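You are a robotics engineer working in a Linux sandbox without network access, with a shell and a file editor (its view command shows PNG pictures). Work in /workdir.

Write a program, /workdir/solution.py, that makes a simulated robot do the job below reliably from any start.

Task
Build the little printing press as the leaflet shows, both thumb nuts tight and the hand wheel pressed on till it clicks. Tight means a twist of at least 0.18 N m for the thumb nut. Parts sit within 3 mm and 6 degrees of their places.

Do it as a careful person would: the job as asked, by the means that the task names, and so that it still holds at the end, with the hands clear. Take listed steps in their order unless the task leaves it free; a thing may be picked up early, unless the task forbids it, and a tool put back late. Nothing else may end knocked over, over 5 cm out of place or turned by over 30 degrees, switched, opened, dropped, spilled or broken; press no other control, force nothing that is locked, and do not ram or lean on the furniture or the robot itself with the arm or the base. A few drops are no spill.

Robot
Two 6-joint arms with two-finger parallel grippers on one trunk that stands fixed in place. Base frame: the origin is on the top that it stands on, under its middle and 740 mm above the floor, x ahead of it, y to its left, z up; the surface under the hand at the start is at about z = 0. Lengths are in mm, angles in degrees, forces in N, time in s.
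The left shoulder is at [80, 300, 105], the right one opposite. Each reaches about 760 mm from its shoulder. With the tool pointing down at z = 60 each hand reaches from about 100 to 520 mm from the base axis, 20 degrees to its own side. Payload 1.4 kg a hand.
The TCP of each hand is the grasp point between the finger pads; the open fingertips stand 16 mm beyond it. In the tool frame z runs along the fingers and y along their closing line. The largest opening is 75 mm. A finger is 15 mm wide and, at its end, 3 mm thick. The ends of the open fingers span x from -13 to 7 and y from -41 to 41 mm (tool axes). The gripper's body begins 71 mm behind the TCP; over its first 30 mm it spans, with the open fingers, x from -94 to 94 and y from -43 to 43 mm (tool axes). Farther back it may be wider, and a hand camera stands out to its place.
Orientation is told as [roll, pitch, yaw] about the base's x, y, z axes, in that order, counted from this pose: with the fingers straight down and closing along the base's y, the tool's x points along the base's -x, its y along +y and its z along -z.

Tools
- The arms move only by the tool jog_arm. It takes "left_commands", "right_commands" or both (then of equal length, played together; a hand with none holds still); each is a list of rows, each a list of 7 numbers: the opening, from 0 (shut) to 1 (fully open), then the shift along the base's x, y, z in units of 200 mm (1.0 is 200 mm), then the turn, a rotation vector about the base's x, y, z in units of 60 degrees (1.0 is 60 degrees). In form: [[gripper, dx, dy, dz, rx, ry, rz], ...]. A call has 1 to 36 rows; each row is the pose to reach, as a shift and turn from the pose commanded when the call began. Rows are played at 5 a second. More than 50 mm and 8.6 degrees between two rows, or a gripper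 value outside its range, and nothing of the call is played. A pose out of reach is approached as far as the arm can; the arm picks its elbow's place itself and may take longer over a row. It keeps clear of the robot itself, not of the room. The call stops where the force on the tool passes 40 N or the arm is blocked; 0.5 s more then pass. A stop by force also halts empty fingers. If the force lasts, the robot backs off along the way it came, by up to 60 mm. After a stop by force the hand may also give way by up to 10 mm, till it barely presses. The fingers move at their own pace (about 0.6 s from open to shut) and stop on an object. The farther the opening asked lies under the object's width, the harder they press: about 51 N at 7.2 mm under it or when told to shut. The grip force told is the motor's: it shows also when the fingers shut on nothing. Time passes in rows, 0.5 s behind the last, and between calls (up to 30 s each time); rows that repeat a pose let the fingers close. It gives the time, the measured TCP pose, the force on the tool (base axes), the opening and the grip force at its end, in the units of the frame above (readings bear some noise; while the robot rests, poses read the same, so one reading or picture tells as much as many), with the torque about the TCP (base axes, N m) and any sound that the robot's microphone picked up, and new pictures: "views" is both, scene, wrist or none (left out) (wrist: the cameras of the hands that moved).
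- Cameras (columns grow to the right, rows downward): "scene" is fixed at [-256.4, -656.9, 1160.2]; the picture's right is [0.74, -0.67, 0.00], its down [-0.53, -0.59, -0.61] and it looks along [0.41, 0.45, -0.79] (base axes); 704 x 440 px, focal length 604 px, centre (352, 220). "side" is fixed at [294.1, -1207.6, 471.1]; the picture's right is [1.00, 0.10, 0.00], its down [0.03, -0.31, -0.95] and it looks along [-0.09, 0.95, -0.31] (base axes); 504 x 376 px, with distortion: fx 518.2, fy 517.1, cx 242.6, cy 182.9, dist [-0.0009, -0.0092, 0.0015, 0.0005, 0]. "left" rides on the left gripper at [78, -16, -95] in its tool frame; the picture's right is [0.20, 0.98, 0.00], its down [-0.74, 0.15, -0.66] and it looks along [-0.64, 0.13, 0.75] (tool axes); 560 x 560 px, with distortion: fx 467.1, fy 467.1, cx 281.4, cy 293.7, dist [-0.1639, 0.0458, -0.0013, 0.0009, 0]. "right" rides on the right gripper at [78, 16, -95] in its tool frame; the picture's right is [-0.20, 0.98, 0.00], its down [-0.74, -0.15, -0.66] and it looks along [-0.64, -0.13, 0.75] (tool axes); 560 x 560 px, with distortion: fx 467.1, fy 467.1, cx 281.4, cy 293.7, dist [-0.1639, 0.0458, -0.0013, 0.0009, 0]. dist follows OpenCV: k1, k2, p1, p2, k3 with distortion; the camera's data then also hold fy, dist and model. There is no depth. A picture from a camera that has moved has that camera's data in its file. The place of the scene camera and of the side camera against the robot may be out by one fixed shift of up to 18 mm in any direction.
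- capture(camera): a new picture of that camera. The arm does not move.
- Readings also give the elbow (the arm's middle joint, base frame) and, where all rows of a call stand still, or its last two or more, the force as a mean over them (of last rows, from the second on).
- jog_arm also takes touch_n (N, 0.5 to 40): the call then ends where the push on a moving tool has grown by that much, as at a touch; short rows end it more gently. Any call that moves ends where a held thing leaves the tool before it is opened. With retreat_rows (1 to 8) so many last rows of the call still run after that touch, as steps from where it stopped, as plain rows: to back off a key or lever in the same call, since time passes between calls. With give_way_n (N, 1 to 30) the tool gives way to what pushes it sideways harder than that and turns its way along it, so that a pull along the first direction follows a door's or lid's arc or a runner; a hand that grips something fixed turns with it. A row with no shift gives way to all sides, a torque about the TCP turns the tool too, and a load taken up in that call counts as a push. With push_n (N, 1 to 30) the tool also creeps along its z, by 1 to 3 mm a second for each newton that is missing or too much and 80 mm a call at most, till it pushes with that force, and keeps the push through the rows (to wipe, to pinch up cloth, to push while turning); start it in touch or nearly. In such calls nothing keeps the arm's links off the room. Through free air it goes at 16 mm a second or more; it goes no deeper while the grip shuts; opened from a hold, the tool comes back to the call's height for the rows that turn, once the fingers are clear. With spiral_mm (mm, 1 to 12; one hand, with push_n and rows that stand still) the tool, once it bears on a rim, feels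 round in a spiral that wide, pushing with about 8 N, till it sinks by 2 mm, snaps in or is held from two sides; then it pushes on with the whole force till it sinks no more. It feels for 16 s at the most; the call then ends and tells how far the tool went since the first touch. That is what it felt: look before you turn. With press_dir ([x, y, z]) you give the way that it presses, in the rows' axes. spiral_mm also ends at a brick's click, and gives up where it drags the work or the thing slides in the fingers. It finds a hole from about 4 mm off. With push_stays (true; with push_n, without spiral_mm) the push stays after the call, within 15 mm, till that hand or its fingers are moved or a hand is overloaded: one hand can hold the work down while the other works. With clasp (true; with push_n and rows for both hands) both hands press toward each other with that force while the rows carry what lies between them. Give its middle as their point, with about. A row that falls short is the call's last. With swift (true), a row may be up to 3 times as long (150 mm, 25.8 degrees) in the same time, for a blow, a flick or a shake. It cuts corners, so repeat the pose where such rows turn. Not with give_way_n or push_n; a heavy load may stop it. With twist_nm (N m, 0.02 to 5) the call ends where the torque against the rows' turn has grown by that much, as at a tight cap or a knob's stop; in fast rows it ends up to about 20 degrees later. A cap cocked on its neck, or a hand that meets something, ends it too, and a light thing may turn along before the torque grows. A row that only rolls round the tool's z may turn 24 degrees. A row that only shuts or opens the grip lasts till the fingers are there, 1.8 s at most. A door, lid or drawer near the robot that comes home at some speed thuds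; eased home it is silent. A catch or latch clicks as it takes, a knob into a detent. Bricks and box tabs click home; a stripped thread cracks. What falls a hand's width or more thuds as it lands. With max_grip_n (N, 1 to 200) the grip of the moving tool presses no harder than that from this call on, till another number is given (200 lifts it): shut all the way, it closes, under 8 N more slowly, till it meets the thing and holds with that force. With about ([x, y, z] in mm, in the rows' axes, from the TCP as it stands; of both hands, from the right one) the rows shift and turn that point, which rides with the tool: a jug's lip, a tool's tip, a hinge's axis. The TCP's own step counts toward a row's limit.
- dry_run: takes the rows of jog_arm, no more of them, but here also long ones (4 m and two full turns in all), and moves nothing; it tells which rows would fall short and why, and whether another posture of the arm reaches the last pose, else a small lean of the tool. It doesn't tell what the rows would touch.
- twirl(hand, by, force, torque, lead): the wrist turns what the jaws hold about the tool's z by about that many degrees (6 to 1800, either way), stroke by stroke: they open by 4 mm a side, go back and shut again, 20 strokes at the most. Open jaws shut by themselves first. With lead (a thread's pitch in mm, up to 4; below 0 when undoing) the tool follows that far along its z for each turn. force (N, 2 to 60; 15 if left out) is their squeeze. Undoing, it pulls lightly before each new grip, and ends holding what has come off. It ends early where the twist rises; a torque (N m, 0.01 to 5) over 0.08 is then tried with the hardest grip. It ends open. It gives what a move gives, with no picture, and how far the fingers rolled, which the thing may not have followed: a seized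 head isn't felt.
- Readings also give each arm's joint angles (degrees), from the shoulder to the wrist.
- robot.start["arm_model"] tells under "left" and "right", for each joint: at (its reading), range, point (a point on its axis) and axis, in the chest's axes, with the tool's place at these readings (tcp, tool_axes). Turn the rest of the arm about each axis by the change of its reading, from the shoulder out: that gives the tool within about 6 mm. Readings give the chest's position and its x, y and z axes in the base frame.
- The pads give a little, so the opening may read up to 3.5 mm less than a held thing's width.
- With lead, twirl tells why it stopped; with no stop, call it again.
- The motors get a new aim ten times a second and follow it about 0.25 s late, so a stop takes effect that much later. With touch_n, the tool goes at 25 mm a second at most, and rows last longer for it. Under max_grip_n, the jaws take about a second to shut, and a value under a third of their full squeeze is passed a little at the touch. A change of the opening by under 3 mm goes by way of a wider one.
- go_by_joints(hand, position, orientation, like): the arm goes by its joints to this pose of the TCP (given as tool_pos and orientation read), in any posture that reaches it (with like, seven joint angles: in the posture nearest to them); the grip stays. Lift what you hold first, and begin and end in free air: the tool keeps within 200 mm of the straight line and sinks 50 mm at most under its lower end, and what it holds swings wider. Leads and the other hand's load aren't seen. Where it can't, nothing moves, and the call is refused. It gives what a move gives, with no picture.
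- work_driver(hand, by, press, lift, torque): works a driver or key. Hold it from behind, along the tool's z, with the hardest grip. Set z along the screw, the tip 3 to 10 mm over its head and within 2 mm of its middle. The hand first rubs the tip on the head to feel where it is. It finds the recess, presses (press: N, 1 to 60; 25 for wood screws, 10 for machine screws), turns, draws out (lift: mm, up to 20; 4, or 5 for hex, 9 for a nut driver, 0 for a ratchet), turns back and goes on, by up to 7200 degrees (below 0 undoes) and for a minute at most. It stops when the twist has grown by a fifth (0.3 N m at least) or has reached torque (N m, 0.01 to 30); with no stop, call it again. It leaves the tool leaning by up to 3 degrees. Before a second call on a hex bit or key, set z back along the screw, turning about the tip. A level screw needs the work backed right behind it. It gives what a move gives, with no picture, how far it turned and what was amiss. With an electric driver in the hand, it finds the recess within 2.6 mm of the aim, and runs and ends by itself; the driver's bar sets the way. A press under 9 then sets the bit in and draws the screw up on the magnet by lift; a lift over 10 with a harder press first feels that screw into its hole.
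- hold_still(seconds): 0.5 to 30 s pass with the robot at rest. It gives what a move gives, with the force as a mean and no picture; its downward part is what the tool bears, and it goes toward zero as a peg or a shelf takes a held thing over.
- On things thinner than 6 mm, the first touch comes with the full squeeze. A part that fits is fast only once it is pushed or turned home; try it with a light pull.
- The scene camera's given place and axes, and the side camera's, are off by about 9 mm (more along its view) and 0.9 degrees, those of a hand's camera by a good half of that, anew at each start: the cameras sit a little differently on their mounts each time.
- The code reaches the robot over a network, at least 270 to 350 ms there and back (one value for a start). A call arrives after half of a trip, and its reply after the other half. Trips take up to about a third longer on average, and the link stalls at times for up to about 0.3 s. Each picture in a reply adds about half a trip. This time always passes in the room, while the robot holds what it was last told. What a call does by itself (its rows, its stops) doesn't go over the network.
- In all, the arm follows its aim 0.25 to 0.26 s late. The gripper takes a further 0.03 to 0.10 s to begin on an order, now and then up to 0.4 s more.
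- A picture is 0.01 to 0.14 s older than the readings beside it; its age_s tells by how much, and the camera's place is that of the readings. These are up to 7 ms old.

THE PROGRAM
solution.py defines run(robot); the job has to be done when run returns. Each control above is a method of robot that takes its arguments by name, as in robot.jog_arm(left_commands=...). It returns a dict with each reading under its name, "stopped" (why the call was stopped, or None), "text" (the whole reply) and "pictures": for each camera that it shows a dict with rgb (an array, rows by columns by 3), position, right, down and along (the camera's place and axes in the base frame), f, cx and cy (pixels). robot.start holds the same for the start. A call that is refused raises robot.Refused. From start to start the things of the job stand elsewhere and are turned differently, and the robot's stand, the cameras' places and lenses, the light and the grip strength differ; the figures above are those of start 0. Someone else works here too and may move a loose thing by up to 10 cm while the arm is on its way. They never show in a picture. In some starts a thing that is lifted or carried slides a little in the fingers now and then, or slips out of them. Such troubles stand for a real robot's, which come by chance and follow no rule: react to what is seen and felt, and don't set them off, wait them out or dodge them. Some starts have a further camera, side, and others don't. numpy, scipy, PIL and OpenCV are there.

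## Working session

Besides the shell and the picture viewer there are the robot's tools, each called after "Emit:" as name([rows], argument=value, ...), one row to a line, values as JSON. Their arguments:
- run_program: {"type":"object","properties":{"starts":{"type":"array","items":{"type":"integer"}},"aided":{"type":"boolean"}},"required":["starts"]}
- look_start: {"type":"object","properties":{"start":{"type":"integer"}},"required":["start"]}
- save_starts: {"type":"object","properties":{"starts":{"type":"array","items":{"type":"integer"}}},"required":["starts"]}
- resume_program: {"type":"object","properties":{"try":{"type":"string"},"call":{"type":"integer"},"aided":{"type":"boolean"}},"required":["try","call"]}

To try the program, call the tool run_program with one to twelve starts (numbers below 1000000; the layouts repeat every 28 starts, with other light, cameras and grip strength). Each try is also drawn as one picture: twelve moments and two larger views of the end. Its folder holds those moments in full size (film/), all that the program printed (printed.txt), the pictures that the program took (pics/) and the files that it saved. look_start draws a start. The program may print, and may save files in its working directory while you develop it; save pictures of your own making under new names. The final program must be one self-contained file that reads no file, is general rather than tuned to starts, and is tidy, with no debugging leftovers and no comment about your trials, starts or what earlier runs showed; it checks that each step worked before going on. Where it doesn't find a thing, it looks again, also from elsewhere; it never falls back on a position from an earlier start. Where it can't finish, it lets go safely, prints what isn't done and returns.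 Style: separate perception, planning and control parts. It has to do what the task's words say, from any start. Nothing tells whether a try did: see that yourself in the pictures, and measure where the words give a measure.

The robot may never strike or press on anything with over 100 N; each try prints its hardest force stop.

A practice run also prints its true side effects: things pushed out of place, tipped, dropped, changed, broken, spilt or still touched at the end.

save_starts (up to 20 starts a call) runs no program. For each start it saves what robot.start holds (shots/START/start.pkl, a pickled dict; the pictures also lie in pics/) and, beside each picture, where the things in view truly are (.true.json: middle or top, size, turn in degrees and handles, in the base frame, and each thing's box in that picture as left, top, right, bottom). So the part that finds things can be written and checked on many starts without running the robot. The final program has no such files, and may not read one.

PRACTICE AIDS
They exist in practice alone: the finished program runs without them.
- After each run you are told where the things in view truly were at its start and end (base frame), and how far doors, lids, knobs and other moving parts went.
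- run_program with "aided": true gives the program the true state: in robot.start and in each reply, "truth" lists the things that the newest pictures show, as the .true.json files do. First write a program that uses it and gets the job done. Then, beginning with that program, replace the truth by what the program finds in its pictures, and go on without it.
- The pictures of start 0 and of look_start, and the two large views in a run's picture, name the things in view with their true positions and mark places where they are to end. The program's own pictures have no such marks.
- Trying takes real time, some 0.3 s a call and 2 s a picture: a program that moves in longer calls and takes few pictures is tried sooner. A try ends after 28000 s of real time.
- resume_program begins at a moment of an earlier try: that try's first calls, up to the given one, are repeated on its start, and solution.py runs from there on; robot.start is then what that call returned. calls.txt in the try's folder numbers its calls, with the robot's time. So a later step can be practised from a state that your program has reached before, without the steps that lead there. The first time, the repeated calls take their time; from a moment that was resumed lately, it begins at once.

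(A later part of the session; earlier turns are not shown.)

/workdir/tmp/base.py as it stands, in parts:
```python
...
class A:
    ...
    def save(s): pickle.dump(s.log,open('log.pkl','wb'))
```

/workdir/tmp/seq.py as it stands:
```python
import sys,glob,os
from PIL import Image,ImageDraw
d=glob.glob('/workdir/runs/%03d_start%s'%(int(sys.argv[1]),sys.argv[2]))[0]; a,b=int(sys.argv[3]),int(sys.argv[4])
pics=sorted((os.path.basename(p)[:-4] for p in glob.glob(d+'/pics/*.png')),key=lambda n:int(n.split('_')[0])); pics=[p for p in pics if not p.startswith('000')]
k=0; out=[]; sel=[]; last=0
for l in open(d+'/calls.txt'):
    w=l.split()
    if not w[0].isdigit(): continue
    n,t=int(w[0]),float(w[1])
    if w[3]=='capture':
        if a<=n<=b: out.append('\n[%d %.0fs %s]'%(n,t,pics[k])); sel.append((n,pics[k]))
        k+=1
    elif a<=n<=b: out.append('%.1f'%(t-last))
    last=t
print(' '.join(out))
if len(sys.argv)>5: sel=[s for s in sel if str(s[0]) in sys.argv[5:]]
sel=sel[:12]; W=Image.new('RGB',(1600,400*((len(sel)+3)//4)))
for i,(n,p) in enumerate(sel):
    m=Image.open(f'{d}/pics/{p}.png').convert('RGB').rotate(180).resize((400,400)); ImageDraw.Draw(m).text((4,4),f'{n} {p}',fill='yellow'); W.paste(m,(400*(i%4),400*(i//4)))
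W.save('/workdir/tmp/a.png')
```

View /workdir/tmp/b.png

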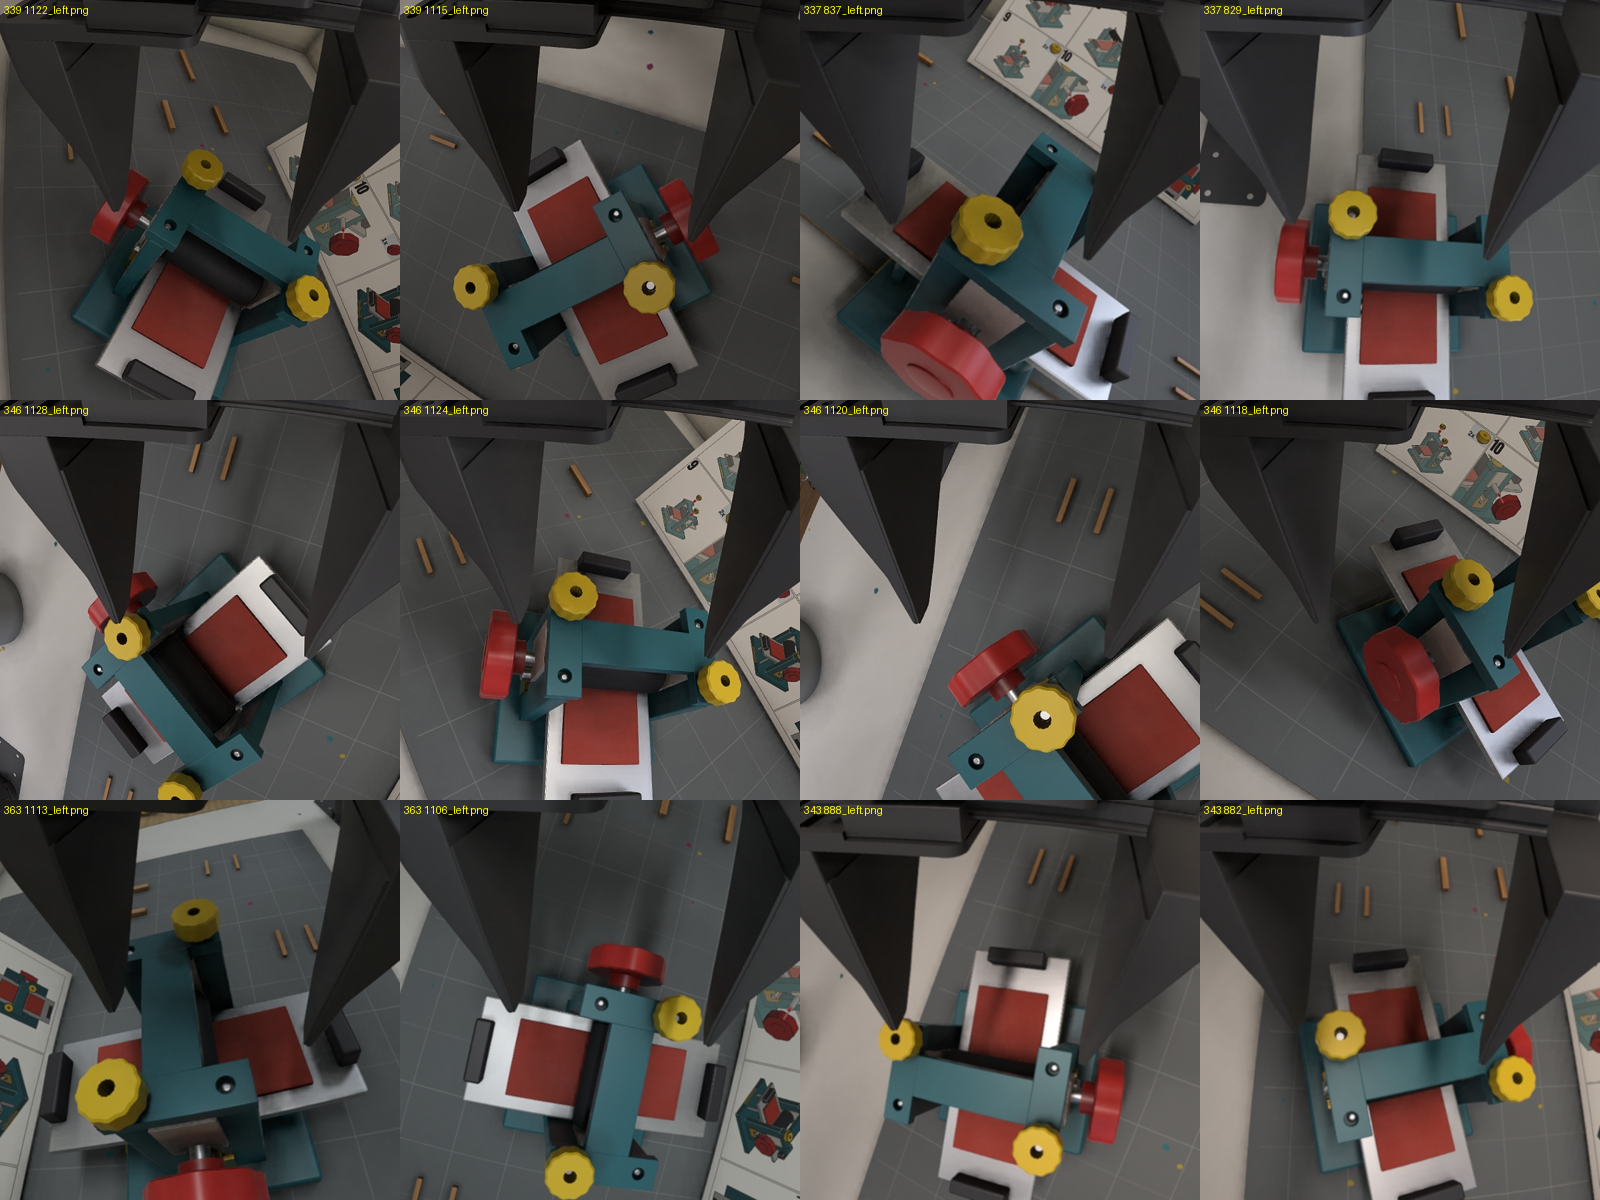

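```bash
cd /workdir && python3 tmp/seq.py 45 346 985 1059 | cut -c1-220; echo; python3 tmp/seq.py 45 339 780 1053 | cut -c1-200;  echo; python3 tmp/seq.py 45 337 480 720 | awk 'NF>14' | cut -c1-420
```

```text
6.8 7.8 6.9 8.6 6.7 6.7 6.0 4.6 2.4 1.8 1.6 2.4 2.6 1.6 
[999 2376s 1068_left] 3.7 
[1001 2380s 1070_left] 5.9 3.2 
[1004 2390s 1073_right] 6.6 1.6 
[1007 2398s 1076_right] 2.2 6.3 3.0 
[1011 2410s 1080_right] 2.4 1.5 2.0 1.2 1.6 2.7 1.4 
[1019 2423s 1088_right] 8.5 8.0 1.0 
[1023 2441s 1093_right] 2.4 1.0 1.0 1.1 1.0 
[1029 2448s 1099_right] 2.2 
[1031 2450s 1101_right] 2.6 2.0 3.0 2.6 1.6 1.7 1.7 1.8 1.8 1.9 1.8 1.6 2.6 6.2 1.6 3.4 
[1048 2488s 1118_left] 5.7 
[1050 2494s 1120_left] 4.0 
[1052 2499s 1122_left] 4.2 
[1054 2503s 1124_left] 3.1 
[1056 2506s 1126_left] 4.4 
[1058 2511s 1128_left] 5.8

2.6 2.3 5.1 2.0 1.7 2.2 6.3 1.7 
[788 1883s 852_left] 4.2 
[790 1887s 854_left] 2.2 5.0 
[793 1895s 857_left] 2.9 1.3 1.6 5.3 6.5 5.2 6.5 5.7 6.4 5.7 6.3 6.1 6.3 5.7 6.3 6.5 6.5 5.7 6.3 6.1 6.3 5.8 6.3 5.7 6.9 5.6 6.8 4.9 6.4 6.1 6.3 6.1 6.3 6.5 6.8 4.9 2.1 1.9 1.7 2.7 3.8 1.7 
[836 2116s 902_left] 3.6 
[838 2120s 904_left] 4.4 5.0 
[841 2129s 907_right] 3.5 
[843 2133s 909_right] 2.2 3.4 
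[846 2139s 912_right] 2.6 1.0 2.1 1.3 1.2 1.2 1.8 2.7 
[855 2154s 922_right] 7.2 5.7 4.7 
[859 2172s 926_left] 2.9 
[861 2175s 928_left] 5.8 8.2 1.6 
[865 2191s 932_right] 2.8 1.3 1.3 1.1 2.0 1.9 1.7 2.8 6.2 6.1 2.5 
[877 2221s 944_left] 6.7 3.1 
[880 2231s 947_left] 2.3 5.5 
[883 2239s 950_left] 2.5 1.3 2.0 1.1 2.1 2.6 1.9 
[891 2253s 958_left] 6.1 
[893 2260s 960_left] 2.6 1.2 
[896 2264s 964_left] 2.5 1.3 1.1 
[900 2269s 968_left] 2.6 2.1 2.1 3.5 2.8 1.7 1.7 1.6 1.8 1.7 1.7 1.6 4.0 1.5 2.3 2.3 1.4 5.6 4.3 1.7 
[921 2317s 989_right] 3.2 
[923 2321s 991_right] 4.8 5.6 
[926 2332s 994_left] 2.5 1.3 1.1 1.1 1.1 
[932 2339s 1000_left] 2.5 1.4 1.1 
[936 2344s 1004_left] 2.8 2.1 2.0 3.5 2.9 1.8 1.8 1.7 1.8 1.7 1.7 1.6 3.9 1.5 2.5 2.2 1.5 5.5 4.4 
[956 2392s 1025_right] 3.2 
[958 2395s 1027_right] 5.6 6.7 
[961 2408s 1030_left] 2.9 1.3 2.1 1.9 1.6 2.7 5.1 1.5 
[970 2427s 1039_left] 4.0 
[972 2432s 1041_left] 2.6 3.7 
[975 2438s 1044_left] 2.6 1.3 2.2 1.6 2.7 1.7 
[982 2451s 1051_left] 5.1 8.3 3.9 4.3 
[987 2473s 1056_right] 3.1 
[989 2476s 1058_right] 4.9 8.5 2.1 
[993 2492s 1062_left] 2.3 1.3 1.2 
[997 2497s 1066_left] 2.2 1.0 1.1 1.1 
[1002 2503s 1071_left] 2.5 2.1 2.1 3.3 2.6 2.0 3.3 2.8 2.0 2.1 2.2 2.0 3.3 2.7 2.1 2.1 2.1 3.3 2.3 1.2 1.1 
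[1024 2552s 1094_left] 2.7 2.0 3.3 2.9 1.7 1.6 1.9 1.9 1.9 2.0 1.9 1.9 1.8 2.6 3.4 1.9 
[1041 2588s 1111_left] 3.2 
[1043 2592s 1113_left] 4.5 
[1045 2597s 1115_left] 4.5 
[1047 2602s 1117_left] 5.0 
[1049 2607s 1119_left] 7.0 3.5 
[1052 2618s 1122_left] 4.0

[511 1152s 567_left] 2.3 2.0 2.3 2.2 2.0 2.3 2.4 2.0 2.0 2.1 2.0 2.2 2.4 2.1 2.2 5.0 1.9 1.6 2.3 5.9 1.6 
[538 1215s 595_left] 2.7 1.3 1.6 5.3 6.2 6.1 6.3 5.6 6.3 6.5 6.2 5.7 6.4 6.1 6.8 5.6 6.3 6.0 6.5 5.3 6.2 6.1 6.8 6.0 6.3 6.0 6.3 5.7 6.2 6.1 6.3 7.8 6.2 7.3 7.7 5.0 3.7 1.9 2.0 2.7 3.7 1.6 
[602 1486s 663_left] 2.3 2.0 2.1 2.0 2.2 2.0 2.1 4.6 1.8 1.7 2.2 5.7 1.7 
[622 1536s 684_left] 2.6 1.1 1.0 1.1 1.0 1.6 5.1 5.8 5.1 6.0 5.2 5.9 5.6 5.9 5.6 5.9 5.0 5.9 5.9 5.9 5.2 5.8 6.7 5.9 7.4 6.0 6.8 5.8 7.7 5.9 7.1 5.9 7.3 5.9 7.2 6.4 8.0 5.8 7.7 5.8 8.9 1.8 1.7 2.4 4.3 1.6 
[681 1809s 746_left] 2.7 1.0 1.6 2.0 3.6 3.1 1.7 1.8 1.6 2.7 3.4 1.6 
```

```bash
cd /workdir && python3 tmp/seq.py 45 363 230 800 | awk '{print $1,$3,NF-3}' | tr '\n' ' ' | cut -c1-3800
```

```text
  -3 [230 273_left] 1 [232 275_left] 2 [235 278_left] 10 [246 290_left] 1 [248 292_left] 1 [250 294_left] 1 [252 296_left] 1 [254 298_left] 1 [256 300_left] 1 [258 302_left] 1 [260 304_left] 2 [263 308_left] 11 [275 320_left] 1 [277 323_left] 4 [282 328_left] 6 [289 335_left] 24 [314 361_left] 1 [316 363_left] 1 [318 366_left] 1 [320 368_left] 2 [323 371_left] 7 [331 379_left] 1 [333 381_left] 2 [336 384_left] 2 [339 388_left] 8 [348 397_left] 1 [350 399_left] 1 [352 401_left] 1 [354 403_left] 1 [356 405_left] 1 [358 408_left] 2 [361 411_left] 13 [375 425_left] 1 [377 427_left] 1 [379 429_left] 1 [381 432_left] 2 [384 435_left] 19 [404 455_left] 1 [406 458_left] 1 [408 460_left] 1 [410 462_left] 1 [412 464_left] 1 [414 466_left] 2 [417 469_left] 4 [422 474_right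] 8 [431 484_right] 1 [433 486_right] 9 [443 496_left] 1 [445 498_left] 3 [449 503_left] 10 [460 514_left] 1 [462 516_left] 4 [467 521_left] 2 [470 524_left] 9 [480 535_left] 1 [482 537_left] 1 [484 539_left] 2 [487 542_left] 2 [490 545_left] 9 [500 556_left] 1 [502 558_left] 5 [508 564_left] 9 [518 574_left] 1 [520 576_left] 3 [524 580_right] 1 [526 583_right] 2 [529 586_right] 5 [535 592_right] 1 [537 594_right] 5 [543 600_right] 13 [557 615_left] 1 [559 617_left] 1 [561 619_left] 1 [563 621_left] 1 [565 623_left] 2 [568 626_left] 3 [572 630_right] 1 [574 632_right] 2 [577 635_right] 10 [588 647_right] 4 [593 652_left] 1 [595 654_left] 1 [597 656_left] 1 [599 658_left] 2 [602 661_left] 1 [604 663_left] 4 [609 669_right] 1 [611 671_right] 1 [613 673_right] 1 [615 675_right] 1 [617 677_right] 1 [619 679_right] 1 [621 681_right] 1 [623 683_right] 2 [626 686_right] 1 [628 688_right] 2 [631 691_right] 2 [634 694_right] 10 [645 706_right] 1 [647 708_right] 9 [657 718_left] 1 [659 720_left] 2 [662 723_left] 13 [676 737_left] 1 [678 740_left] 1 [680 742_left] 1 [682 744_left] 3 [686 748_left] 10 [697 759_left] 4 [702 764_left] 1 [704 766_left] 1 [706 768_left] 1 [708 770_left] 1 [710 772_left] 1 [712 774_left] 1 [714 776_left] 1 [716 779_left] 2 [719 782_left] 12 [732 795_left] 3 [736 799_left] 3 [740 803_left] 8 [749 812_left] 1 [751 814_left] 1 [753 816_left] 1 [755 819_left] 2 [758 822_left] 2 [761 825_left] 9 [771 835_left] 1 [773 837_left] 2 [776 840_left] 20 [797 862_left] 1 [799 864_left] 1 
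```

```bash
cd /workdir && python3 - <<'E'
from PIL import Image,ImageDraw
W=Image.new('RGB',(1600,1600))
L=[(346,'1088_right'),(346,'1093_right'),(346,'1101_right'),(339,'968_left'),(339,'1004_left'),(339,'1071_left'),(339,'1094_left'),(363,'290_left'),(363,'304_left'),(363,'647_right'),(363,'686_right'),(363,'694_right'),(363,'720_left'),(363,'744_left'),(363,'779_left'),(337,'684_left')]
for i,(s,p) in enumerate(L):
    m=Image.open(f'/workdir/runs/045_start{s}/pics/{p}.png').convert('RGB').rotate(180).resize((400,400)); ImageDraw.Draw(m).text((4,4),f'{s} {p}',fill='yellow'); W.paste(m,(400*(i%4),400*(i//4)))
W.save('/workdir/tmp/b.png')
E
python3 tmp/seq.py 45 337 600 700 | cut -c1-100
```

```text
2.3 1.2 
[602 1486s 663_left] 2.3 2.0 2.1 2.0 2.2 2.0 2.1 4.6 1.8 1.7 2.2 5.7 1.7 
[616 1518s 678_left] 6.3 3.8 
[619 1529s 681_left] 2.6 3.8 
[622 1536s 684_left] 2.6 1.1 1.0 1.1 1.0 1.6 5.1 5.8 5.1 6.0 5.2 5.9 5.6 5.9 5.6 5.9 5.0 5.9 5.9 5.9
[669 1774s 734_left] 6.1 2.9 
[672 1784s 737_left] 3.2 
[674 1787s 739_left] 6.6 4.4 
[677 1798s 742_left] 2.0 6.2 2.0 
[681 1809s 746_left] 2.7 1.0 1.6 2.0 3.6 3.1 1.7 1.8 1.6 2.7 3.4 1.6 
[694 1836s 759_left] 6.4 2.8 
[697 1846s 762_left] 6.7 2.2 3.7
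```

View /workdir/tmp/b.png

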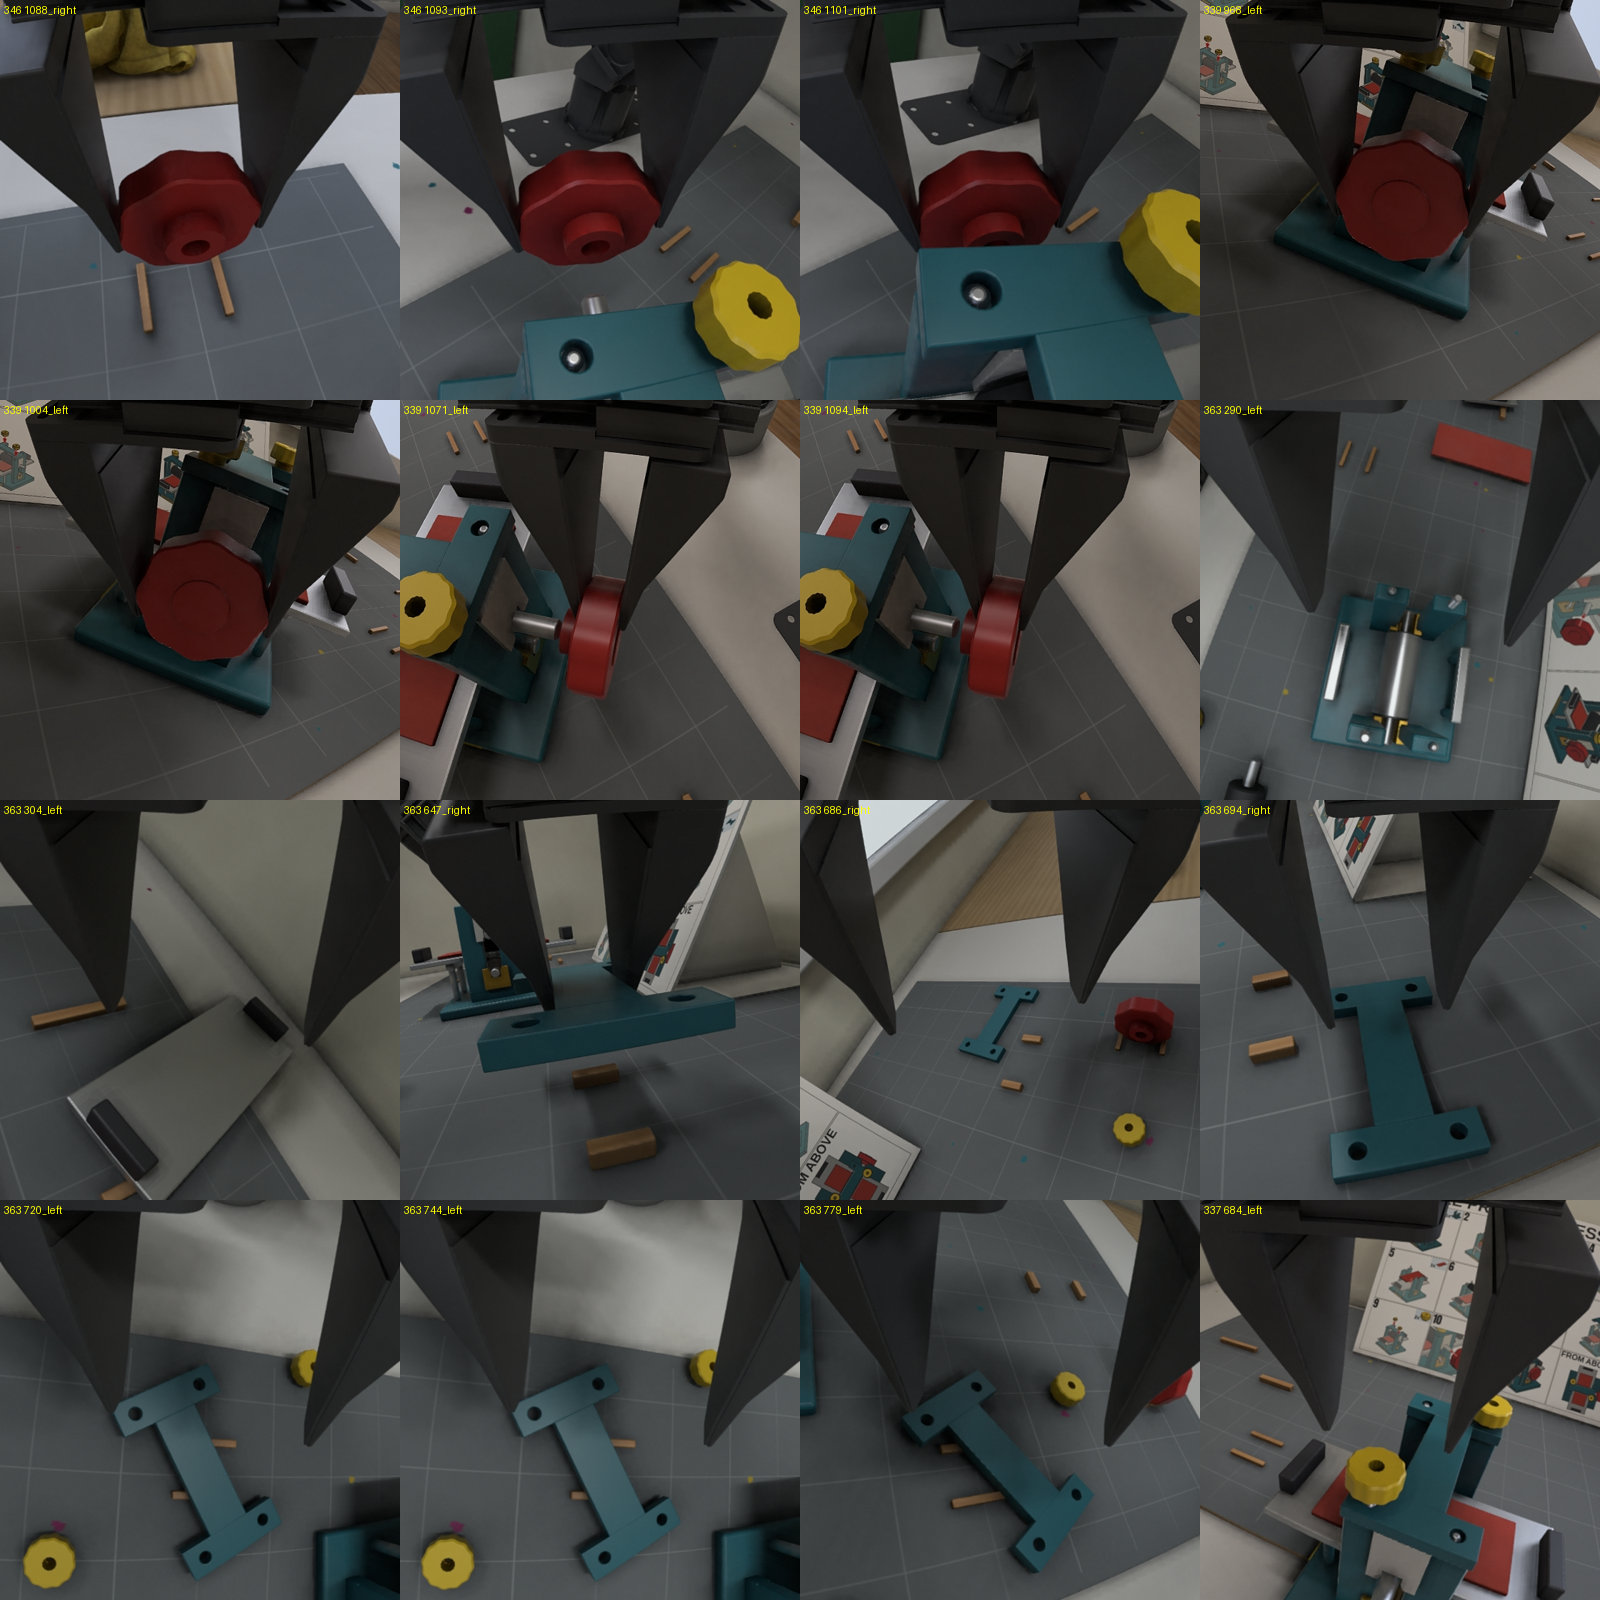

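```bash
cd /workdir && cmp solution.py runs/045_start363/solution.py && echo identical; python3 -m py_compile solution.py && echo compiles; grep -nE "open\(|pickle|truth|sys\.path|/workdir|note\(|TODO|imwrite|\.save\(" solution.py; grep -n "print(" solution.py; rm -rf __pycache__
```

```text
identical
compiles
3285:                print(f"Setback with the {thing.kind.name}: {setback}.")
3304:            print("The press is built.")
3306:            print(f"Stopped, as {setback}. Not done: {', '.join(kind.name for kind in undone)}.")
```

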